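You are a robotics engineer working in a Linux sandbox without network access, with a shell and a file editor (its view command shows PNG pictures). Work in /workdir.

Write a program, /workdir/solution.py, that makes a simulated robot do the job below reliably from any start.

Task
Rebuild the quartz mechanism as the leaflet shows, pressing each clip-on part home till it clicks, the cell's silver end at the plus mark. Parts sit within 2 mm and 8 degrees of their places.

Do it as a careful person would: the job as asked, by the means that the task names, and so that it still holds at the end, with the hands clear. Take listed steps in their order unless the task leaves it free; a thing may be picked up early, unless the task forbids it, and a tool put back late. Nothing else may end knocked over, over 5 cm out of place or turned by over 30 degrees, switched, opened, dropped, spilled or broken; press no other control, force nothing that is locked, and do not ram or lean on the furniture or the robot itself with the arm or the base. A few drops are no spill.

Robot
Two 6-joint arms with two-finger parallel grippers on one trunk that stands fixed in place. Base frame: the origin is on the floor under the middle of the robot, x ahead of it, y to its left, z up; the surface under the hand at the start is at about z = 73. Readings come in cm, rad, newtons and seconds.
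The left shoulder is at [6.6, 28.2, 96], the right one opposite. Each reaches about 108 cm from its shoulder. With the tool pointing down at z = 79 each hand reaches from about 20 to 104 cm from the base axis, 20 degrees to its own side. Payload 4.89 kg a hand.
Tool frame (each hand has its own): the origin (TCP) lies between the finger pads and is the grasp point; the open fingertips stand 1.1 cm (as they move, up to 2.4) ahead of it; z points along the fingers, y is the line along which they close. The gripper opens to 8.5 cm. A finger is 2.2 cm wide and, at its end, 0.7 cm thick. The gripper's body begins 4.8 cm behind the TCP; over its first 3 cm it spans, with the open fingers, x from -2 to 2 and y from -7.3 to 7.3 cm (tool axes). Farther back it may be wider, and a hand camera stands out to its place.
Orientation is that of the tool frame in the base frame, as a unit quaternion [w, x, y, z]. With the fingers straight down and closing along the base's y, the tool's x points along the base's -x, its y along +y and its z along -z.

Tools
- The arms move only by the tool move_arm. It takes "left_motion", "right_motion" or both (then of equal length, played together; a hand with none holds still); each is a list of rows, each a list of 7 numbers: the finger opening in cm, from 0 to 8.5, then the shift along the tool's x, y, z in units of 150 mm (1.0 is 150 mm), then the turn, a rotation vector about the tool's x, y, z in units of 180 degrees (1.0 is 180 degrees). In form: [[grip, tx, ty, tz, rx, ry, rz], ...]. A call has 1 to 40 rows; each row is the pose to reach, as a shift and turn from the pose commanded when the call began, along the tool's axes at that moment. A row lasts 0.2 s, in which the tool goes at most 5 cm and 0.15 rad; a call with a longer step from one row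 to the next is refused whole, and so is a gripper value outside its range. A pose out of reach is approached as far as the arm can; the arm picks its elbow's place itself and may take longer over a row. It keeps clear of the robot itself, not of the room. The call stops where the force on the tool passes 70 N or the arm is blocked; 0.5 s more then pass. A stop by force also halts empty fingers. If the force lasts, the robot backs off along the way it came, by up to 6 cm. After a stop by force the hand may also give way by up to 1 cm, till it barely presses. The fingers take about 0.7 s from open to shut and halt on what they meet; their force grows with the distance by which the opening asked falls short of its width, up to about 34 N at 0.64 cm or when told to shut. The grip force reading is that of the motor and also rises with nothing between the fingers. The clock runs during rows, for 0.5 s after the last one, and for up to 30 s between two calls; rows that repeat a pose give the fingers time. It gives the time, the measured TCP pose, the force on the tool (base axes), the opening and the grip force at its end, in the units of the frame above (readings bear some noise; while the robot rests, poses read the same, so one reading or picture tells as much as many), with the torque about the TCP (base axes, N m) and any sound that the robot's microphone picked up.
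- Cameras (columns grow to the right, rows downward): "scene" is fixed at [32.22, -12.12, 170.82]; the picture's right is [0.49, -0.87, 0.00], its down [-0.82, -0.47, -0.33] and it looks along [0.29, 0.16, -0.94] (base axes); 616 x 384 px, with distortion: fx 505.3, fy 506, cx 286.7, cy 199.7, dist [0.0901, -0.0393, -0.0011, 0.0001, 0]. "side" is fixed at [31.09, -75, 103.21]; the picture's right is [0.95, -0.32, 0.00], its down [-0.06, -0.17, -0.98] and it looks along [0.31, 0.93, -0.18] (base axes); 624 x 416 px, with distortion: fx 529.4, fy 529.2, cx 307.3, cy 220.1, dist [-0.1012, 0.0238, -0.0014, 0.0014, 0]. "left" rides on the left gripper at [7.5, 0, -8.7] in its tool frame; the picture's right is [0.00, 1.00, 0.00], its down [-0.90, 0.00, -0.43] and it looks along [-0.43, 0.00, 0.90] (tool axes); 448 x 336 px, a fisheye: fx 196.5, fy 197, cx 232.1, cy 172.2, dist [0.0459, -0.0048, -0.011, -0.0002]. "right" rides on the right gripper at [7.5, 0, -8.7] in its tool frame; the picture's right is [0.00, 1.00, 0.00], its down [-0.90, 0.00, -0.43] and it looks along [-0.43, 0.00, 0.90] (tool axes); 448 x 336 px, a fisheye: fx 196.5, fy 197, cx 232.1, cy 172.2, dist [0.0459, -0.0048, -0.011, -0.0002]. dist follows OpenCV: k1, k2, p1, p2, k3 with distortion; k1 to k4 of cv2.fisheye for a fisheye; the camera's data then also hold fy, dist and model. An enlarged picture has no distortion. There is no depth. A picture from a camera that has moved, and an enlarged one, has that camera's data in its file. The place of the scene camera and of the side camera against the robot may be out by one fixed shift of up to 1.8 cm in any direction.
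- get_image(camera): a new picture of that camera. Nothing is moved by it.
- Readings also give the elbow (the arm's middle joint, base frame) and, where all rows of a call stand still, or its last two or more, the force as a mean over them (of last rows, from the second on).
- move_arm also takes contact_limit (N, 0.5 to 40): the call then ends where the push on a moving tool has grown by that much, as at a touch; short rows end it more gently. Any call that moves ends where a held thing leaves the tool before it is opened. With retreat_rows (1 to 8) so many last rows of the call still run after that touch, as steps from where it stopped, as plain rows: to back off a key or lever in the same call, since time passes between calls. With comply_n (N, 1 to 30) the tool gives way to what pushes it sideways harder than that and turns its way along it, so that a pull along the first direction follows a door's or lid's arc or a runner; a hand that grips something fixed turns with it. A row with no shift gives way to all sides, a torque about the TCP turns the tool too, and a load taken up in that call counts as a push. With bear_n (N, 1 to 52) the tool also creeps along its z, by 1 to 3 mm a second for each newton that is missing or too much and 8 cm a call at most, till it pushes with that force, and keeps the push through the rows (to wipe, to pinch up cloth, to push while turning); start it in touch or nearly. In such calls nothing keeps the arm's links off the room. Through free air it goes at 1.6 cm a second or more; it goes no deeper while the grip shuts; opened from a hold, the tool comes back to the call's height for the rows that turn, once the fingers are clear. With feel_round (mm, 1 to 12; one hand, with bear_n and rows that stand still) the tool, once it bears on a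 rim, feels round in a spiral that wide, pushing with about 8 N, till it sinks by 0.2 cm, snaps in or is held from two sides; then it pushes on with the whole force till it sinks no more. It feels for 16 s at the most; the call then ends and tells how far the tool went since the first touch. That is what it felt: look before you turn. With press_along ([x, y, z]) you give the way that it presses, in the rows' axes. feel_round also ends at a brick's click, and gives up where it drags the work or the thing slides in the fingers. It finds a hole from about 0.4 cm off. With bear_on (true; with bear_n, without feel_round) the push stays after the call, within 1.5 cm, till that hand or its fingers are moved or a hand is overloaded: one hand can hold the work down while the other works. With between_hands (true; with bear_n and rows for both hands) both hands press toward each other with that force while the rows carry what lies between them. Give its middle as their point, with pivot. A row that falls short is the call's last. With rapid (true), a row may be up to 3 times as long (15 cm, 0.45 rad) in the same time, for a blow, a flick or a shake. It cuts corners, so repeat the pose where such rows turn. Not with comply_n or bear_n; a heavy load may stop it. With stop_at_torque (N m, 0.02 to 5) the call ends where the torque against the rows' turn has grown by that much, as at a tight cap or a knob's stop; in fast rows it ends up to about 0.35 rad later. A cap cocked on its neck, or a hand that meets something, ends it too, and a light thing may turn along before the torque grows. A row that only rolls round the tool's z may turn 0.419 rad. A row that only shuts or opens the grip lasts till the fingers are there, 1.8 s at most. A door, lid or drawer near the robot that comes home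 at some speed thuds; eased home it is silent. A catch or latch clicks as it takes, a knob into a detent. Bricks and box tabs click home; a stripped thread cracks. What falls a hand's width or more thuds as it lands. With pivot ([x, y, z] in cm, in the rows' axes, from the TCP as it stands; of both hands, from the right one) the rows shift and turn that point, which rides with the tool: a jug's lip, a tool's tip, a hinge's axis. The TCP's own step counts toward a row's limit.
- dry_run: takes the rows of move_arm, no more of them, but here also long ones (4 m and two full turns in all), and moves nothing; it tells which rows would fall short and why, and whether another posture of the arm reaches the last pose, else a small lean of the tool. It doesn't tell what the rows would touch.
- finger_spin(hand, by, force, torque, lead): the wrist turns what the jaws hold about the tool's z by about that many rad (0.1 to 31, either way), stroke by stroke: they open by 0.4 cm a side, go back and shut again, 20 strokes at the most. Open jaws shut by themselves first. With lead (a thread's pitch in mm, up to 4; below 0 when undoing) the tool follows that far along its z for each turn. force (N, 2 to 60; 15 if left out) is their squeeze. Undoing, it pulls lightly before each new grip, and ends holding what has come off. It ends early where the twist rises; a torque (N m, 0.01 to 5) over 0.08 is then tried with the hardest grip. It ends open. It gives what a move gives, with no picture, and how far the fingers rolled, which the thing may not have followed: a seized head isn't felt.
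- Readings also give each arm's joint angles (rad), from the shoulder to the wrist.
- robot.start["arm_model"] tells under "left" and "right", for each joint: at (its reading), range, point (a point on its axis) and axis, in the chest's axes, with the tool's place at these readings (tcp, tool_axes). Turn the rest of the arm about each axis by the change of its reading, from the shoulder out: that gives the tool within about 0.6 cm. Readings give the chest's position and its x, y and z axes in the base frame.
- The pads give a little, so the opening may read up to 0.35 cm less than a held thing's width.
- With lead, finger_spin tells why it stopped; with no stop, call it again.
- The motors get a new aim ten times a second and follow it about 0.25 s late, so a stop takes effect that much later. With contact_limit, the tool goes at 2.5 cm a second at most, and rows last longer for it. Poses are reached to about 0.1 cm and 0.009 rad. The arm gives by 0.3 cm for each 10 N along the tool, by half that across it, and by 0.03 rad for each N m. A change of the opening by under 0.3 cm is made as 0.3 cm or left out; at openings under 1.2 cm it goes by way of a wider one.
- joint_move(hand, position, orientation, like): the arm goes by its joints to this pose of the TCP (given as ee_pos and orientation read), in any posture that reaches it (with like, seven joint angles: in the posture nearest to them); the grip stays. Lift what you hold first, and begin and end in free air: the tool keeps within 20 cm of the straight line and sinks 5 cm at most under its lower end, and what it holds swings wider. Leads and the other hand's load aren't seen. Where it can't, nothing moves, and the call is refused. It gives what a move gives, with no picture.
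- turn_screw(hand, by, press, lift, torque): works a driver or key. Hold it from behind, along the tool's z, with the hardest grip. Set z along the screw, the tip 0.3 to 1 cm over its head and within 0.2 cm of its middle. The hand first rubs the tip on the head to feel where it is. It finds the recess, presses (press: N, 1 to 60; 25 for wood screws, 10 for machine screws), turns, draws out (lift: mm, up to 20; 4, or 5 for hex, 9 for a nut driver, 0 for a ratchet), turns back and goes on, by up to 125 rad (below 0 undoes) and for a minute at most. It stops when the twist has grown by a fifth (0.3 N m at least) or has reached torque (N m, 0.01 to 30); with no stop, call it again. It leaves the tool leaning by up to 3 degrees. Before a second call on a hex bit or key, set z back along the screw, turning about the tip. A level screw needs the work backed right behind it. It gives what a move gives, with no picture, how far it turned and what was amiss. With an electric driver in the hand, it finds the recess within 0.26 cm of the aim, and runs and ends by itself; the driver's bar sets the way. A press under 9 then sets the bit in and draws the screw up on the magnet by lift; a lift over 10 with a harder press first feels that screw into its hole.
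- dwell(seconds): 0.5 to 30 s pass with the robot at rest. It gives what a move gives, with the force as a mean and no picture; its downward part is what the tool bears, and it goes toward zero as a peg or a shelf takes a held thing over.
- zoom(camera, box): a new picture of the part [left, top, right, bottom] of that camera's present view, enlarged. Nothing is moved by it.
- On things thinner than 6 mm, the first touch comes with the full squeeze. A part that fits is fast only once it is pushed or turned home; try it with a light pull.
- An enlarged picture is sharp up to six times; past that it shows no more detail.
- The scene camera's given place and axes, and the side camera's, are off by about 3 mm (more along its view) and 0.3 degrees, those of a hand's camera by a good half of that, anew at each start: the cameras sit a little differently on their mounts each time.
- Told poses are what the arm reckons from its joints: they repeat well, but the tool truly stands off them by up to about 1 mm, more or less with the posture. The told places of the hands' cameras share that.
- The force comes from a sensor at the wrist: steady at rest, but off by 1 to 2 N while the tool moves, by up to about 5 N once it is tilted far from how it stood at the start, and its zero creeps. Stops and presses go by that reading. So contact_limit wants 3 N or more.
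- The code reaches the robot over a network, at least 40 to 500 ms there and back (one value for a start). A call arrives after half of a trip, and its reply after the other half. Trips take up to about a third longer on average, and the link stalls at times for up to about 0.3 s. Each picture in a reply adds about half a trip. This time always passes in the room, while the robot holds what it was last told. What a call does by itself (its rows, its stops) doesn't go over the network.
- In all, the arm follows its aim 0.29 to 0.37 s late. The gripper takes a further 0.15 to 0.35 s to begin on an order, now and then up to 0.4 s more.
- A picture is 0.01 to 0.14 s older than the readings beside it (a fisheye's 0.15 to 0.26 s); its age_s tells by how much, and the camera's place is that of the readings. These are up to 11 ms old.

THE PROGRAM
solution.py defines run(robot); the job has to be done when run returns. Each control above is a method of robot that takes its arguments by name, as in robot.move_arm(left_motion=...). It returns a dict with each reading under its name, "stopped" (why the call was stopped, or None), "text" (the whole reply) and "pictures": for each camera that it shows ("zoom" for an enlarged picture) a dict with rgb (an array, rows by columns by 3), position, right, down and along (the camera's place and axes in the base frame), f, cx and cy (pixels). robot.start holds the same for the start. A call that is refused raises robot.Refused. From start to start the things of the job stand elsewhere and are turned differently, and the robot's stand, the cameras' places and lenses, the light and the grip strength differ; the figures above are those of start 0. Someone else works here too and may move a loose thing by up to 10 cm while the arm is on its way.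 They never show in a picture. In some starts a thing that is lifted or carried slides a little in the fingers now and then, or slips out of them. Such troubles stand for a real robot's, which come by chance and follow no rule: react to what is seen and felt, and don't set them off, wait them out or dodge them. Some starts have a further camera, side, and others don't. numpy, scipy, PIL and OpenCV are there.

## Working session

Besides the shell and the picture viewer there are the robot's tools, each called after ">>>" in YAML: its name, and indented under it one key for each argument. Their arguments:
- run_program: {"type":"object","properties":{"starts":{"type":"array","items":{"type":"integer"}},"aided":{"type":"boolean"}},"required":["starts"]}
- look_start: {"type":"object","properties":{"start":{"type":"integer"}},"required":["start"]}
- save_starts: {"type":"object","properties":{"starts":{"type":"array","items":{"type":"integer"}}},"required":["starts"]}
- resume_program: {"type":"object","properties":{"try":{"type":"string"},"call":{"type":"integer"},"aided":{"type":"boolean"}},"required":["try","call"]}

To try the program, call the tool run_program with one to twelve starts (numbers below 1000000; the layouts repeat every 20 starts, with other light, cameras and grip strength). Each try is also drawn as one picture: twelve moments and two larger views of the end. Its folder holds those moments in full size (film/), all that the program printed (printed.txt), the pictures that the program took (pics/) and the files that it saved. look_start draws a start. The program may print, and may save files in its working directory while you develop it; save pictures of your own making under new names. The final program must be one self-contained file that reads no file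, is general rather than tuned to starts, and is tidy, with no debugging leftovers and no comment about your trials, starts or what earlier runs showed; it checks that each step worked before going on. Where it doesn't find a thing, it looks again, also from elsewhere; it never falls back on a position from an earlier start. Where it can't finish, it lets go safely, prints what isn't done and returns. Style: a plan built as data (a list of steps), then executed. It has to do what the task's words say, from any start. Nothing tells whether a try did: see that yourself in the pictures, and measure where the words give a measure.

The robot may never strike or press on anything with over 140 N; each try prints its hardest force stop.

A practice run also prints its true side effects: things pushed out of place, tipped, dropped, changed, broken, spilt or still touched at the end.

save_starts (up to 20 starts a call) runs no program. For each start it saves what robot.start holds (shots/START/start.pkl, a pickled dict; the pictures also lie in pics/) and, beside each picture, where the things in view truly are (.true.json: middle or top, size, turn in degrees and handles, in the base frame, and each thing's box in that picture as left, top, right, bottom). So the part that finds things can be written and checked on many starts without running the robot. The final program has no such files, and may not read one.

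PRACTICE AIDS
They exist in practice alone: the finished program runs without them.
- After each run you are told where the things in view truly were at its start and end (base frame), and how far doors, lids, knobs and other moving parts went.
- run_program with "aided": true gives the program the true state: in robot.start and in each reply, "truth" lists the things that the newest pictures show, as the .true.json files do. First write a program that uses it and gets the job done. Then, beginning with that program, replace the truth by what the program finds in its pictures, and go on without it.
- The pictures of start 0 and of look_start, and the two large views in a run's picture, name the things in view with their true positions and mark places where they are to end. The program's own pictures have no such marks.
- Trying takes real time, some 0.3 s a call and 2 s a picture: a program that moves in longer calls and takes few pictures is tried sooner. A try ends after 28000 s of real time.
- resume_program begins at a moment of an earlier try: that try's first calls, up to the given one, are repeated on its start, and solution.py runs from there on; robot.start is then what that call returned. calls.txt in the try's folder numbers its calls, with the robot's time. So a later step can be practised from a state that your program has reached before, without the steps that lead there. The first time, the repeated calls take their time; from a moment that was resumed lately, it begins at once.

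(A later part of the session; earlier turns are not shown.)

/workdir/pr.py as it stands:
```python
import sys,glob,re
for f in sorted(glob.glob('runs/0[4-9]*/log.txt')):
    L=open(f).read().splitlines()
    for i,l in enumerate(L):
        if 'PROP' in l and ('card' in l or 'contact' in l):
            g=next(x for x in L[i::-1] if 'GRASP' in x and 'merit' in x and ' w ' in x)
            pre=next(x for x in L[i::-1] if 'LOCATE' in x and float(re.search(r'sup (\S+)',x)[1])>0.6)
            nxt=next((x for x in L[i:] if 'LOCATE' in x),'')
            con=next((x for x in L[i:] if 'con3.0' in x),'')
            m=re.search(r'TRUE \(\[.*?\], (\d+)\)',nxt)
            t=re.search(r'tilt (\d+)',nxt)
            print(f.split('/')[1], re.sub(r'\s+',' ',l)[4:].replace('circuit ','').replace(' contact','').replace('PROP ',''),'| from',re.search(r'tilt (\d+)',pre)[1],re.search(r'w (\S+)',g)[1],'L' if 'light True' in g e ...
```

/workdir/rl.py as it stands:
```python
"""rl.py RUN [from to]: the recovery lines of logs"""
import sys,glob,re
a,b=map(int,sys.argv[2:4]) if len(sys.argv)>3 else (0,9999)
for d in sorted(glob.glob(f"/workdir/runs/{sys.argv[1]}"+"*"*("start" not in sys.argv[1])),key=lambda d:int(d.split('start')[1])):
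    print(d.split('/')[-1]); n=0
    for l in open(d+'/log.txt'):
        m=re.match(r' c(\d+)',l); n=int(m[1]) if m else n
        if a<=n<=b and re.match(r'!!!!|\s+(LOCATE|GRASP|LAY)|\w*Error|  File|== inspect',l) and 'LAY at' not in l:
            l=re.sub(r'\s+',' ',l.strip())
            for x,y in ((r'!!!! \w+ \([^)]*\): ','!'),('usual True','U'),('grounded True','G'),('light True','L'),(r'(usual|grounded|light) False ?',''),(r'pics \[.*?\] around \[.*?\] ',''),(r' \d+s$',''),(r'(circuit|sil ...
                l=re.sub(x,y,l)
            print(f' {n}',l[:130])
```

>>> run_program:
  starts: [0,2,4,7]
  aided: true

```text
start 0: the program ran to its end; ended at 1023 s after 344 calls; force stops 0; side effects: none; picture: runs/054_start0/film.png
truly, at the start (base frame, cm): stator plate middle [68.3, -16.7, 75.0], turned -89.0 degrees; copper coil middle [61.8, -6.7, 75.5], turned -89.0 degrees; rotor middle [56.8, 2.9, 73.9], turned -164.0 degrees; white gear middle [57.9, -0.3, 73.8], turned 29.0 degrees; yellow gear middle [67.0, 23.9, 73.7], turned 88.0 degrees; blue gear middle [55.5, 31.6, 75.5], turned -72.0 degrees; red gear middle [58.9, 21.1, 75.4], turned -72.0 degrees; green gear middle [51.9, 24.6, 75.4], turned -72.0 degrees; circuit card middle [61.6, -11.9, 74.9], turned -89.0 degrees; bridge plate middle [67.7, -9.0, 75.0], turned -89.0 degrees; gold contact middle [61.9, -17.5, 74.9], turned -89.0 degrees; silver contact middle [62.0, -21.8, 74.9], turned -89.0 degrees; smoky cover middle [50.6, 6.2, 74.1], turned -99.0 degrees; setting wheel middle [81.7, -17.5, 73.6], turned 29.0 degrees; hanger plate middle [68.1, -21.8, 75.0], turned -89.0 degrees; red cell middle [42.0, 6.0, 73.7], turned -36.0 degrees
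truly, at the end (base frame, cm): stator plate middle [68.3, -16.7, 75.0], turned -89.0 degrees; copper coil middle [61.8, -6.7, 75.5], turned -89.0 degrees; rotor middle [56.8, 2.9, 73.9], turned -164.0 degrees; white gear middle [57.9, -0.3, 73.8], turned 29.0 degrees; yellow gear middle [67.0, 23.9, 73.7], turned 88.0 degrees; blue gear middle [55.5, 31.6, 75.5], turned -72.0 degrees; red gear middle [58.9, 21.1, 75.4], turned -72.0 degrees; green gear middle [51.9, 24.6, 75.4], turned -72.0 degrees; circuit card middle [76.6, -18.6, 73.2], turned 50.0 degrees; bridge plate middle [67.7, -9.0, 75.0], turned -89.0 degrees; gold contact middle [61.9, -17.5, 74.9], turned -89.0 degrees; silver contact middle [51.5, -15.2, 73.1], turned 172.0 degrees; smoky cover middle [50.6, 6.2, 74.1], turned -99.0 degrees; setting wheel middle [81.7, -17.5, 73.6], turned 29.0 degrees; hanger plate middle [68.1, -21.8, 75.0], turned -89.0 degrees; red cell middle [42.0, 6.0, 73.7], turned -36.0 degrees
sim time 1022.4 cpu 252

start 2: the program crashed; ended at 424 s after 177 calls; force stops 0; side effects: q card is still touched; picture: runs/054_start2/film.png
truly, at the start (base frame, cm): stator plate middle [53.0, -21.4, 75.0], turned -89.0 degrees; copper coil middle [46.4, -11.4, 75.5], turned -89.0 degrees; rotor middle [44.8, -3.9, 73.9], turned -10.0 degrees; white gear middle [37.0, 10.5, 73.8], turned -54.0 degrees; yellow gear middle [60.9, 26.9, 73.7], turned -63.0 degrees; blue gear middle [46.6, 29.5, 75.5], turned -91.0 degrees; red gear middle [46.5, 18.5, 75.4], turned -91.0 degrees; green gear middle [41.0, 24.0, 75.4], turned -91.0 degrees; circuit card middle [46.2, -16.6, 74.9], turned -89.0 degrees; bridge plate middle [52.4, -13.7, 75.0], turned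 -89.0 degrees; gold contact middle [46.6, -22.2, 74.9], turned -89.0 degrees; silver contact middle [46.7, -26.5, 74.9], turned -89.0 degrees; smoky cover middle [34.7, -1.8, 74.1], turned -90.0 degrees; setting wheel middle [59.9, -8.2, 73.6], turned 77.0 degrees; hanger plate middle [52.8, -26.5, 75.0], turned -89.0 degrees; red cell middle [33.8, -20.8, 73.7], turned -44.0 degrees
truly, at the end (base frame, cm): stator plate middle [53.0, -21.4, 75.0], turned -89.0 degrees; copper coil middle [46.4, -11.4, 75.5], turned -89.0 degrees; rotor middle [44.8, -3.9, 73.9], turned -10.0 degrees; white gear middle [37.0, 10.5, 73.8], turned -54.0 degrees; yellow gear middle [60.9, 26.9, 73.7], turned -63.0 degrees; blue gear middle [46.6, 29.5, 75.5], turned -91.0 degrees; red gear middle [46.5, 18.5, 75.4], turned -91.0 degrees; green gear middle [41.0, 24.0, 75.4], turned -91.0 degrees; circuit card middle [56.7, -16.6, 76.5], turned -84.0 degrees; bridge plate middle [52.4, -13.7, 75.0], turned -89.0 degrees; gold contact middle [46.6, -22.2, 74.9], turned -89.0 degrees; silver contact middle [46.7, -26.5, 74.9], turned -89.0 degrees; smoky cover middle [34.7, -1.8, 74.1], turned -90.0 degrees; setting wheel middle [59.9, -8.2, 73.6], turned 77.0 degrees; hanger plate middle [52.8, -26.5, 75.0], turned -89.0 degrees; red cell middle [33.8, -20.8, 73.7], turned -44.0 degrees
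sim time 424.3 cpu 117
Traceback (most recent call last):
  File "solution.py", line 2342, in run
    try: _run0(robot)
         ~~~~~^^^^^^^
  File "solution.py", line 2376, in _run0
    if shop.held is not None: _flatten(shop, name, True)
                              ~~~~~~~~^^^^^^^^^^^^^^^^^^
  File "solution.py", line 2360, in _flatten
    self.travel(h, pose(z=2) @ P); h.go(P, rest=1); self.astray, self.held = carry(h.at @ self.held, ball_of(name)[0]), None
    ~~~~~~~~~~~^^^^^^^^^^^^^^^^^^
  File "solution.py", line 1640, in travel
    raise Trouble("there is no room beside the leaflet")
<run_path>.Trouble: there is no room beside the leaflet

start 4: the program ran to its end; ended at 950 s after 376 calls; force stops 0; side effects: none; picture: runs/054_start4/film.png
truly, at the start (base frame, cm): stator plate middle [57.1, -16.6, 75.0], turned -83.0 degrees; copper coil middle [49.5, -7.3, 75.5], turned -83.0 degrees; rotor middle [61.9, 9.6, 73.9], turned 100.0 degrees; white gear middle [64.4, 20.3, 73.8], turned 177.0 degrees; yellow gear middle [31.7, 10.0, 73.7], turned -169.0 degrees; blue gear middle [55.8, 39.4, 75.5], turned -81.0 degrees; red gear middle [57.6, 28.5, 75.4], turned -81.0 degrees; green gear middle [51.2, 33.1, 75.4], turned -81.0 degrees; circuit card middle [49.9, -12.5, 74.9], turned -83.0 degrees; bridge plate middle [55.7, -8.9, 75.0], turned -83.0 degrees; gold contact middle [50.8, -18.1, 74.9], turned -83.0 degrees; silver contact middle [51.3, -22.3, 74.9], turned -83.0 degrees; smoky cover middle [39.2, 20.9, 74.1], turned -54.0 degrees; setting wheel middle [38.9, -0.4, 73.6], turned 146.0 degrees; hanger plate middle [57.4, -21.6, 75.0], turned -83.0 degrees; red cell middle [34.7, -16.6, 73.7], turned 45.0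 degrees
truly, at the end (base frame, cm): stator plate middle [57.1, -16.6, 75.0], turned -83.0 degrees; copper coil middle [49.5, -7.3, 75.5], turned -83.0 degrees; rotor middle [61.9, 9.6, 73.9], turned 100.0 degrees; white gear middle [64.4, 20.3, 73.8], turned 177.0 degrees; yellow gear middle [31.7, 10.0, 73.7], turned -169.0 degrees; blue gear middle [55.8, 39.4, 75.5], turned -81.0 degrees; red gear middle [57.6, 28.5, 75.4], turned -81.0 degrees; green gear middle [51.2, 33.1, 75.4], turned -81.0 degrees; circuit card middle [46.7, -25.8, 74.0], turned 7.0 degrees; bridge plate middle [55.7, -8.9, 75.0], turned -83.0 degrees; gold contact middle [67.0, -8.9, 73.1], turned -89.0 degrees; silver contact middle [51.3, -22.3, 74.9], turned -83.0 degrees; smoky cover middle [39.2, 20.9, 74.1], turned -54.0 degrees; setting wheel middle [38.9, -0.4, 73.6], turned 146.0 degrees; hanger plate middle [57.4, -21.6, 75.0], turned -83.0 degrees; red cell middle [34.7, -16.6, 73.7], turned 45.0 degrees
sim time 950.1 cpu 271

start 7: the program ran to its end; ended at 940 s after 376 calls; force stops 0; side effects: none; picture: runs/054_start7/film.png
truly, at the start (base frame, cm): stator plate middle [73.3, -19.3, 75.0], turned -102.0 degrees; copper coil middle [69.2, -8.1, 75.5], turned -102.0 degrees; rotor middle [65.9, 0.1, 73.9], turned -76.0 degrees; white gear middle [72.7, 34.1, 73.8], turned 29.0 degrees; yellow gear middle [83.3, 13.5, 73.7], turned 100.0 degrees; blue gear middle [72.4, 28.8, 75.5], turned -90.0 degrees; red gear middle [72.4, 17.8, 75.4], turned -90.0 degrees; green gear middle [66.8, 23.3, 75.4], turned -90.0 degrees; circuit card middle [67.8, -13.1, 74.9], turned -102.0 degrees; bridge plate middle [74.5, -11.7, 75.0], turned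 -102.0 degrees; gold contact middle [66.9, -18.6, 74.9], turned -102.0 degrees; silver contact middle [65.9, -22.8, 74.9], turned -102.0 degrees; smoky cover middle [60.4, 7.1, 74.1], turned 17.0 degrees; setting wheel middle [55.0, -27.7, 73.6], turned -27.0 degrees; hanger plate middle [71.9, -24.2, 75.0], turned -102.0 degrees; red cell middle [70.2, -30.4, 73.7], turned -46.0 degrees
truly, at the end (base frame, cm): stator plate middle [73.3, -19.3, 75.0], turned -102.0 degrees; copper coil middle [69.2, -8.1, 75.5], turned -102.0 degrees; rotor middle [65.9, 0.1, 73.9], turned -76.0 degrees; white gear middle [72.7, 34.1, 73.8], turned 29.0 degrees; yellow gear middle [83.3, 13.5, 73.7], turned 100.0 degrees; blue gear middle [72.4, 28.8, 75.5], turned -90.0 degrees; red gear middle [72.4, 17.8, 75.4], turned -90.0 degrees; green gear middle [66.8, 23.3, 75.4], turned -90.0 degrees; circuit card middle [59.1, -2.2, 73.2], turned -1.0 degrees; bridge plate middle [74.5, -11.7, 75.0], turned -102.0 degrees; gold contact middle [60.0, -25.0, 73.1], turned 75.0 degrees; silver contact middle [65.9, -22.8, 74.9], turned -102.0 degrees; smoky cover middle [60.4, 7.1, 74.1], turned 17.0 degrees; setting wheel middle [55.0, -27.7, 73.6], turned -27.0 degrees; hanger plate middle [71.9, -24.2, 75.0], turned -102.0 degrees; red cell middle [70.2, -30.4, 73.7], turned -46.0 degrees
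sim time 939.6 cpu 256
```

```bash
cd /workdir; sed -i "s#runs/0\[4-9\]\*/log.txt#runs/'+sys.argv[1]+'*/log.txt#" pr.py; python3 pr.py 054; python3 rl.py 054 | grep -v "LOC\|LAY board\|GR m\|left_behind False" | cut -c1-100
```

```text
054_start0  card cost 0.48 pitch 42 roll 0 tilt 6 drop 0.20 | from 90 3.80 L -42 |  => 16
054_start0  card cost 0.57 pitch 42 roll 0 tilt 6 drop 0.26 | from 90 3.80 L -42 |  => 100
054_start0  card cost 0.54 pitch 42 roll 0 tilt 6 drop 0.24 | from 90 3.80 L -42 |  => 9
054_start0  silver cost 0.40 pitch 42 roll 0 tilt 6 drop 0.15 | from 90 1.20 L -42 |  => 90
054_start0
 38 !TAKEN 
 63 LAY cost 0.48 PROP p42 r0 tilt 6 drop 0.20
 87 !TAKEN 
 112 LAY cost 0.57 PROP p42 r0 tilt 6 drop 0.26
 128 GR None
 128 GR push 40 (array([53.  -16.5 75.5]) 0 0 array([-0.  -1.1 0.]))
 128 GR None
 128 GR None
 128 GR None
 128 GR None
 128 GR None
 128 GR None
 128 GR None
 147 GR None
 147 GR push 49 (array([52.5 -22.5 75.7]) -90 0 array([-2. 0. 0.]))
 177 LAY cost 0.54 PROP p42 r0 tilt 6 drop 0.24
 202 !TAKEN 
 215 !TAKEN 
 215 !there is no room beside the leaflet
 216 !TAKEN 
 216 !there is no room beside the leaflet
 217 !TAKEN 
 239 LAY cost 0.76 p-36 r0 tilt 96 drop 0.00
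 287 LAY cost 0.76 p-24 r0 tilt 84 drop 0.04
 314 LAY cost 0.40 PROP p42 r0 tilt 6 drop 0.15
 335 GR None
 335 GR push 50 (array([52.5 -15.2 75.6]) -90 0 array([-2. 0. 0.]))
054_start2
 39 !TAKEN 
 39 !there is no room beside the leaflet
 40 !TAKEN 
 40 !there is no room beside the leaflet
 41 !TAKEN 
 41 !there is no room beside the leaflet
 42 LAY cost 0.05 PROP p-0 r-12 tilt 12 drop -0.00
 63 LAY cost 0.06 PROP p24 r0 tilt 12 drop 0.00
 85 !TAKEN 
 85 !there is no room beside the leaflet
 86 !TAKEN 
 86 !there is no room beside the leaflet
 87 !TAKEN 
 87 !there is no room beside the leaflet
 88 LAY cost 0.05 PROP p-0 r-12 tilt 12 drop -0.00
 110 !TAKEN 
 110 !there is no room beside the leaflet
 111 !TAKEN 
 111 !there is no room beside the leaflet
 112 !TAKEN 
 112 !there is no room beside the leaflet
 113 LAY cost 0.05 PROP p-0 r-12 tilt 12 drop -0.00
 135 !TAKEN 
 135 !there is no room beside the leaflet
 136 !TAKEN 
 136 !there is no room beside the leaflet
 137 !TAKEN 
 137 !there is no room beside the leaflet
 138 LAY cost 0.05 PROP p-0 r-12 tilt 12 drop 0.00
 160 !stopped in row 3 (right hand): the held thing left the tool
 177 !TAKEN 
 177 File "solution.py" line 2342 in run
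 177 File "solution.py" line 2376 in _run0
 177 File "solution.py" line 2360 in _flatten
 177 File "solution.py" line 1640 in travel
054_start4
 38 !TAKEN 
 59 LAY cost 0.39 PROP p42 r0 tilt 6 drop 0.14
 82 !TAKEN 
 104 GR left_behind True [([67.3 -4.2 73.1] 90)]
 104 !the was not lifted
 123 GR left_behind True [([67.3 -4.1 73.1] 90)]
 123 !the was not lifted
 132 GR push 96 (array([67.2 -4.1 75.6]) 90 0 array([1.1 0.  0.]))
 158 LAY cost 0.78 p-30 r0 tilt 102 drop 0.00
 181 GR left_behind True [([66.1 -8.9 73.1] 90)]
 181 !the was not lifted
 190 GR None
 190 GR push 96 (array([66.  -8.9 75.6]) 90 0 array([1.1 0.  0.]))
 190 GR None
 190 GR None
 190 GR None
 190 GR None
 190 GR None
 190 GR None
 190 GR None
 190 GR None
 190 GR None
 190 GR None
 190 GR None
 190 GR None
 190 GR None
 190 GR None
 190 GR None
 190 GR None
 190 GR None
 190 GR None
 190 GR None
 190 GR None
 216 GR left_behind True [([67.0 -8.9 73.1] 90)]
 216 !the was not lifted
 228 !TAKEN 
 250 LAY cost 0.36 PROP p42 r0 tilt 6 drop 0.12
 288 LAY cost 0.48 PROP p42 r0 tilt 6 drop 0.20
 313 LAY cost 0.78 p-30 r0 tilt 78 drop 0.00
 337 LAY cost 0.45 PROP p42 r0 tilt 6 drop 0.18
 368 LAY cost 0.48 PROP p42 r0 tilt 6 drop 0.20
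054_start7
 38 !TAKEN 
 59 LAY cost 0.39 PROP p42 r0 tilt 6 drop 0.14
 80 GR None
 80 GR push 49 (array([64.5 3.2 75.6]) -45 0 array([-2.3 -2.3 0.]))
 107 LAY cost 0.76 p-36 r0 tilt 96 drop 0.00
 131 LAY cost 0.78 p18 r0 tilt 78 drop 0.03
 154 LAY cost 0.43 PROP p42 r0 tilt 6 drop 0.17
 178 !missed the 
 196 GR left_behind True [([60.0 -25.0 73.1] 85)]
 196 !the was not lifted
 208 !TAKEN 
 219 GR None
 219 GR push 60 (array([57.8 0.7 75.7]) 15 0 array([0.5 -1.9 0.]))
 245 !missed the 
 264 LAY cost 0.77 p18 r0 tilt 78 drop -0.00
 287 LAY cost 0.54 PROP p42 r0 tilt 6 drop 0.24
 310 !TAKEN 
 321 GR None
 321 GR push 59 (array([57.7 0.8 75.7]) 15 0 array([0.5 -1.9 0.]))
 348 GR left_behind True [([58.3 -0.8 73.2] 90)]
 348 !the was not lifted
 368 LAY cost 0.76 p-36 r0 tilt 96 drop 0.00Traceback (most recent call last):
  File "/workdir/pr.py", line 6, in <module>
    g=next(x for x in L[i::-1] if 'GRASP' in x and 'merit' in x and ' w ' in x)
StopIteration
```

```bash
cd /workdir; sed -i "s/g=next(x for x in L\[i::-1\] if 'GRASP' in x and 'merit' in x and ' w ' in x)/g=next((x for x in L[i::-1] if 'GRASP' in x and 'merit' in x and ' w ' in x),None)\n            if not g or 'usual True' in g: continue/" pr.py; python3 pr.py 054 | tail -n +5; python3 rl.py 054_start7 | grep -v "LAY board\|GR None" | sed -n 1,60p | cut -c1-90
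```

```text
054_start2  card cost 0.06 pitch 24 roll 0 tilt 12 drop 0.00 | from 77 3.80  -41 |  => 27
054_start4  gold cost 0.39 pitch 42 roll 0 tilt 6 drop 0.14 | from 90 1.20 L -42 |  => 7
054_start4  card cost 0.36 pitch 42 roll 0 tilt 6 drop 0.12 | from 90 3.80 L -42 |  => 90
054_start4  card cost 0.48 pitch 42 roll 0 tilt 6 drop 0.20 | from 90 3.80 L -42 | touch => 90
054_start4  card cost 0.45 pitch 42 roll 0 tilt 6 drop 0.18 | from 90 3.80 L -42 |  => 90
054_start4  card cost 0.48 pitch 42 roll 0 tilt 6 drop 0.20 | from 90 3.80 L -42 |  => None
054_start7  gold cost 0.39 pitch 42 roll 0 tilt 6 drop 0.14 | from 90 1.20 L -42 |  => 90
054_start7  gold cost 0.43 pitch 42 roll 0 tilt 6 drop 0.17 | from 90 1.20 L -42 |  => 85
054_start7  card cost 0.54 pitch 42 roll 0 tilt 6 drop 0.24 | from 90 3.80 L -42 |  => 12
054_start7
 38 !TAKEN 
 49 LOC sup 0.84 at [57.8 -1.9 73.0] tilt 90 TRUE ([57.8 -1.9 73.1] 90)
 49 GR m1.23 w 1.20 op 1.70 G L h 180 p-42 r0 lay 0.49
 59 GR left_behind False [([64.6 3.3 73.1] 90)]
 59 LAY cost 0.39 PROP p42 r0 tilt 6 drop 0.14
 74 LOC sup 0.42 at [59.2 -17.7 73.2] tilt 88 TRUE ([64.6 3.3 73.1] 90)
 80 LOC sup 0.9 at [64.6 3.2 73.0] tilt 90 TRUE ([64.6 3.3 73.1] 90)
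 80 GR push 49 (array([64.5 3.2 75.6]) -45 0 array([-2.3 -2.3 0.]))
 80 GR m1.16 w 1.20 op 1.70 G L h -180 p-30 r-0 lay 0.74
 96 LOC sup 0.77 at [62.5 1.2 73.0] tilt 90 TRUE ([62.5 1.2 73.1] 90)
 96 GR m1.19 w 1.20 op 1.70 G L h -1 p-42 r-0 lay 0.76
 107 GR left_behind False [([62.6 1.2 75.2] 91)]
 107 LAY cost 0.76 p-36 r0 tilt 96 drop 0.00
 121 LOC sup 0.91 at [59.0 -1.7 73.] tilt 90 TRUE ([59.0 -1.7 73.1] 90)
 121 GR m1.08 w 1.20 op 1.70 G L h -148 p30 r0 lay 0.75
 131 GR left_behind False [([59.0 -1.7 75.3] 90)]
 131 LAY cost 0.78 p18 r0 tilt 78 drop 0.03
 144 LOC sup 0.68 at [58.4 -1.9 73.0] tilt 90 TRUE ([58.4 -1.9 73.1] 90)
 144 GR m1.24 w 1.20 op 1.70 G L h 90 p-42 r-0 lay 0.49
 154 GR left_behind False [([58.4 -1.9 75.3] 90)]
 154 LAY cost 0.43 PROP p42 r0 tilt 6 drop 0.17
 169 LOC sup 0.7 at [60.0 -25.1 72.9] tilt 84 TRUE ([60.1 -25.1 73.1] 85)
 169 GR m1.39 w 1.20 op 1.70 G L h -102 p-36 r0 lay 0.74
 178 !missed the 
 186 LOC sup 0.57 at [59.9 -25.1 73.1] tilt 100 TRUE ([60.0 -25.0 73.1] 85)
 186 GR m1.31 w 1.20 op 1.70 G L h 73 p32 r-6 lay 0.75
 196 GR left_behind True [([60.0 -25.0 73.1] 85)]
 196 !the was not lifted
 208 !TAKEN 
 219 LOC sup 0.91 at [58. 0.6 73.1] tilt 90 TRUE ([58.0 0.7 73.2] 90)
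 219 GR push 60 (array([57.8 0.7 75.7]) 15 0 array([0.5 -1.9 0.]))
 219 GR m1.20 w 3.80 op 4.30 G L h 172 p-42 r-0 lay 0.59
 236 LOC sup 0.91 at [58.4 -0.8 73.1] tilt 90 TRUE ([58.5 -0.8 73.2] 90)
 236 GR m1.20 w 3.80 op 4.30 G L h 172 p-42 r-0 lay 0.59
 245 !missed the 
 253 LOC sup 0.89 at [58.4 -0.8 73.1] tilt 90 TRUE ([58.5 -0.8 73.2] 90)
 253 GR m1.17 w 3.80 op 4.30 G L h -8 p30 r0 lay 0.75
 264 GR left_behind False [([58.3 -0.8 75.3] 90)]
 264 LAY cost 0.77 p18 r0 tilt 78 drop -0.00
 277 LOC sup 0.96 at [59.0 -2.2 73.1] tilt 90 TRUE ([59.0 -2.2 73.2] 90)
 277 GR m1.19 w 3.80 op 4.30 G L h 90 p-42 r0 lay 0.59
 287 GR left_behind False [([59.0 -2.1 75.4] 90)]
 287 LAY cost 0.54 PROP p42 r0 tilt 6 drop 0.24
 302 LOC sup 0.88 at [59. -18.5 73.8] tilt 12 TRUE ([58.9 -18.6 74.0] 12)
 302 GR m3.66 w 0.17 op 1.75 U h 78 p-0 r0 lay 0.05
 310 !TAKEN 
 321 LOC sup 0.87 at [57.9 0.7 73.1] tilt 90 TRUE ([57.9 0.8 73.2] 90)
 321 GR push 59 (array([57.7 0.8 75.7]) 15 0 array([0.5 -1.9 0.]))
 321 GR m1.19 w 3.80 op 4.30 G L h 178 p-42 r0 lay 0.59
 338 LOC sup 0.9 at [58.3 -0.8 73.1] tilt 90 TRUE ([58.3 -0.8 73.2] 90)
 338 GR m1.19 w 3.80 op 4.30 G L h 178 p-42 r0 lay 0.59
 348 GR left_behind True [([58.3 -0.8 73.2] 90)]
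 348 !the was not lifted
 357 LOC sup 0.86 at [58.3 -0.8 73.1] tilt 90 TRUE ([58.3 -0.8 73.2] 90)
 357 GR m1.23 w 3.80 op 4.30 G L h -2 p-42 r0 lay 0.76
 368 GR left_behind False [([58.4 -0.9 75.3] 90)]
 368 LAY cost 0.76 p-36 r0 tilt 96 drop 0.00
```

```bash
cd /workdir; for s in 5 9 18; do python3 rl.py 052_start$s | awk '/== inspect red gear|== inspect green gear/{p=1} p' | awk '/inspect c[0-9]+/{n++} n>=1' | grep -v "LAY board\|GR None" | awk '{print} /GAVE UP/{exit}' | cut -c1-100; echo; done
```

```text
 403 == inspect c403 t833
 419 !DROPPED
 427 LOC sup 0.66 at [80.8 -3.2 73.1] tilt 86 TRUE ([80.7 -3.2 73.1] 85)
 427 GR m1.26 w 1.20 op 1.70 G L h -59 p-38 r-4 lay 0.27
 438 GR left_behind True [([80.9 -3.3 73.1] 85)]
 438 !the was not lifted
 447 LOC sup 0.55 at [80.9 -3.2 73.1] tilt 84 TRUE ([80.9 -3.3 73.1] 85)
 447 GR push 57 (array([81.  -3.3 75.6]) 150 0 array([1.  1.7 0.]))
 447 GR m1.49 w 1.20 op 1.70 G L h -65 p-36 r0 lay 0.38
 462 LOC sup 0.62 at [81.9 -1.6 73.0] tilt 85 TRUE ([81.9 -1.7 73.1] 85)
 462 GR m1.32 w 1.20 op 1.70 G L h -66 p-37 r2 lay 0.30
 473 GR left_behind True [([81.9 -1.7 73.1] 85)]
 473 !the was not lifted
 482 LOC sup 0.68 at [81.9 -1.7 73.1] tilt 84 TRUE ([81.9 -1.7 73.1] 85)
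 482 GR m1.49 w 1.20 op 1.70 G L h -62 p-36 r0 lay 0.38
 494 GR left_behind False [([81.9 -1.8 75.1] 87)]
 494 LAY cost 0.29 PROP p36 r0 tilt 12 drop 0.08
 509 LOC sup 0.68 at [65.6 -24.1 73.8] tilt 13 TRUE ([65.6 -24.2 73.9] 12)
 509 GR m3.11 w 1.20 op 2.10 h 87 p-11 r0 lay 0.18
 517 LAY cost 0.14 PROP p-12 r0 tilt 12 drop -0.00
 531 LOC sup 0.73 at [66.8 -2.8 73.0] tilt 90 TRUE ([66.7 -2.8 73.1] 90)
 531 GR m1.06 w 1.20 op 1.70 G L h -95 p-42 r3 lay 0.18
 541 GR left_behind True [([66.7 -2.8 73.1] 90)]
 541 !the was not lifted
 550 LOC sup 0.81 at [66.7 -2.8 73.1] tilt 90 TRUE ([66.7 -2.8 73.1] 90)
 550 GR m1.10 w 1.20 op 1.70 G L h -93 p-42 r0 lay 0.20
 560 GR left_behind False [([66.7 -2.9 75.3] 90)]
 560 LAY cost 0.16 PROP p36 r0 tilt 12 drop 0.00
 575 LOC sup 0.43 at [64.0 -23.3 73.8] tilt 84 TRUE ([67.8 -2.8 73.1] 85)
 581 LOC sup 0.71 at [67.8 -2.7 73.1] tilt 84 TRUE ([67.8 -2.8 73.1] 85)
 581 GR m1.59 w 1.20 op 1.70 G L h -90 p-36 r0 lay 0.42
 593 GR left_behind False [([67.8 -2.8 75.2] 86)]
 593 LAY cost 0.35 PROP p36 r0 tilt 12 drop 0.12
 601 !TOO LONG
 602 !!!! GAVE UP 

 403 == inspect c403 t823
 418 !DROPPED
 426 LOC sup 0.7 at [61.0 12.6 73.1] tilt 90 TRUE ([61.1 12.7 73.1] 90)
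 426 GR push 48 (array([61.5 12.7 75.6]) 90 0 array([2. 0. 0.]))
 426 GR m1.08 w 1.20 op 1.70 G L h 130 p-30 r-0 lay 0.74
 442 LOC sup 0.72 at [62.9 12.6 73.1] tilt 90 TRUE ([63.0 12.7 73.1] 90)
 442 GR m1.08 w 1.20 op 1.70 G L h 130 p-30 r-0 lay 0.74
 452 GR left_behind False [([62.9 12.7 73.1] 90)]
 452 LAY cost 0.77 p-18 r0 tilt 78 drop -0.00
 467 LOC sup 0.0 at [40.2 4.3 73.2] tilt 78 TRUE ([62.9 12.7 73.1] 90)
 473 LOC sup 0.81 at [62.9 12.6 73.1] tilt 90 TRUE ([62.9 12.7 73.1] 90)
 473 GR m1.11 w 1.20 op 1.70 G L h -50 p-42 r0 lay 0.76
 485 GR left_behind False [([62.9 12.7 75.1] 90)]
 485 LAY cost 0.78 p-30 r0 tilt 102 drop -0.00
 498 LOC sup 0.78 at [67.2 16.4 73.0] tilt 90 TRUE ([67.3 16.5 73.1] 90)
 498 GR m1.11 w 1.20 op 1.70 G L h 44 p-42 r-0 lay 0.21
 510 GR left_behind False [([67.3 16.5 75.1] 90)]
 510 LAY cost 0.25 PROP p36 r0 tilt 12 drop 0.05
 527 LOC sup 0.54 at [42.4 -12.5 74.7] tilt 91 TRUE ([48.2 -2.9 74.1] 90)
 533 LOC sup 0.83 at [48.2 -2.9 74.1] tilt 90 TRUE ([48.2 -2.9 74.1] 90)
 533 GR push 17 (array([48.2 -2.9 76.6]) -135 0 array([-3.3 3.3 0.]))
 533 GR m1.11 w 1.20 op 1.70 G L h -65 p-42 r0 lay 0.76
 549 LOC sup 0.69 at [45.3 -0.0 74.0] tilt 90 TRUE ([45.3 0.0 74.1] 90)
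 549 GR push 63 (array([45.3 0.  76.6]) 165 0 array([0.3 1.1 0.]))
 549 GR m1.12 w 1.20 op 1.70 G L h 115 p-42 r-0 lay 0.21
 565 LOC sup 0.81 at [45.5 0.9 74.0] tilt 90 TRUE ([45.6 1.0 74.1] 90)
 565 GR m1.11 w 1.20 op 1.70 G L h 115 p-42 r-0 lay 0.20
 575 GR left_behind False [([45.5 1.1 76.3] 90)]
 575 LAY cost 0.16 PROP p36 r0 tilt 12 drop 0.00
 583 !the does not come to lie so that it can be fitted
 584 !!!! GAVE UP 

 641 == inspect c641 t1605
 654 !DROPPED
 662 LOC sup 0.68 at [74.8 -10.7 74.0] tilt 90 TRUE ([74.9 -10.7 74.1] 90)
 662 GR m2.97 w 1.20 op 2.10 h 93 p-18 r-0 lay 0.92
 668 !met something over the 
 676 LOC sup 0.66 at [74.8 -10.7 74.0] tilt 90 TRUE ([74.9 -10.7 74.1] 90)
 676 GR m1.52 w 1.20 op 1.70 G L h -87 p-30 r0 lay 0.43
 688 GR left_behind True [([74.8 -10.7 74.1] 90)]
 688 !the was not lifted
 697 LOC sup 0.63 at [74.8 -10.7 74.0] tilt 90 TRUE ([74.8 -10.7 74.1] 90)
 697 GR m1.17 w 1.20 op 1.70 G L h 94 p-42 r0 lay 0.76
 697 GR push 83 (array([74.8 -10.8 76.6]) 135 0 array([0.8 0.8 0.]))
 697 GR m3.19 w 1.20 op 2.10 h 94 p18 r0 lay 0.21
 713 LOC sup 0.56 at [75.0 -10.0 73.7] tilt 139 TRUE ([75.0 -10.0 73.8] 141)
 713 GR m3.34 w 1.20 op 2.10 h -87 p5 r-0 lay 0.91
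 719 !met something over the 
 727 LOC sup 0.54 at [75.0 -10.0 73.7] tilt 138 TRUE ([75.0 -10.0 73.8] 141)
 733 LOC sup 0.51 at [75.0 -10.0 73.7] tilt 138 TRUE ([75.0 -10.0 73.8] 141)
 739 LOC sup 0.29 at [43.1 -10.0 77.4] tilt 90 TRUE ([75.0 -10.0 73.8] 141)
 745 LOC sup 0.6 at [68.6 -3.1 73.7] tilt 123 TRUE ([75.0 -10.0 73.8] 141)
 751 LOC sup 0.11 at [43.4 -1.5 77.5] tilt 169 TRUE ([75.0 -10.0 73.8] 141)
 751 GR m3.27 w 1.20 op 2.10 h 92 p6 r1 lay 0.89
 758 !met something over the 
 766 LOC sup 0.5 at [75.0 -10.0 73.7] tilt 138 TRUE ([75.0 -10.0 73.8] 141)
 772 LOC sup 0.53 at [75.0 -10.0 73.6] tilt 40 TRUE ([75.0 -10.0 73.8] 141)
 778 LOC sup 0.41 at [47.2 -5.7 77.4] tilt 28 TRUE ([75.0 -10.0 73.8] 141)
 784 LOC sup 0.37 at [43.0 -8.8 77.4] tilt 61 TRUE ([75.0 -10.0 73.8] 141)
 790 LOC sup 0.08 at [47.5 -9.7 76.2] tilt 90 TRUE ([75.0 -10.0 73.8] 141)
 790 GR m5.27 w 0.13 op 3.35 U h -178 p-0 r-0 lay 0.14
 790 GR push 6 (array([74.7 -8.4 75.6]) -60 10 array([0.6 -1.  0.]))
 790 GR m5.27 w 0.13 op 3.35 U h -178 p-0 r-0 lay 0.14
 797 !TOO LONG
 799 !!!! GAVE UP 
```

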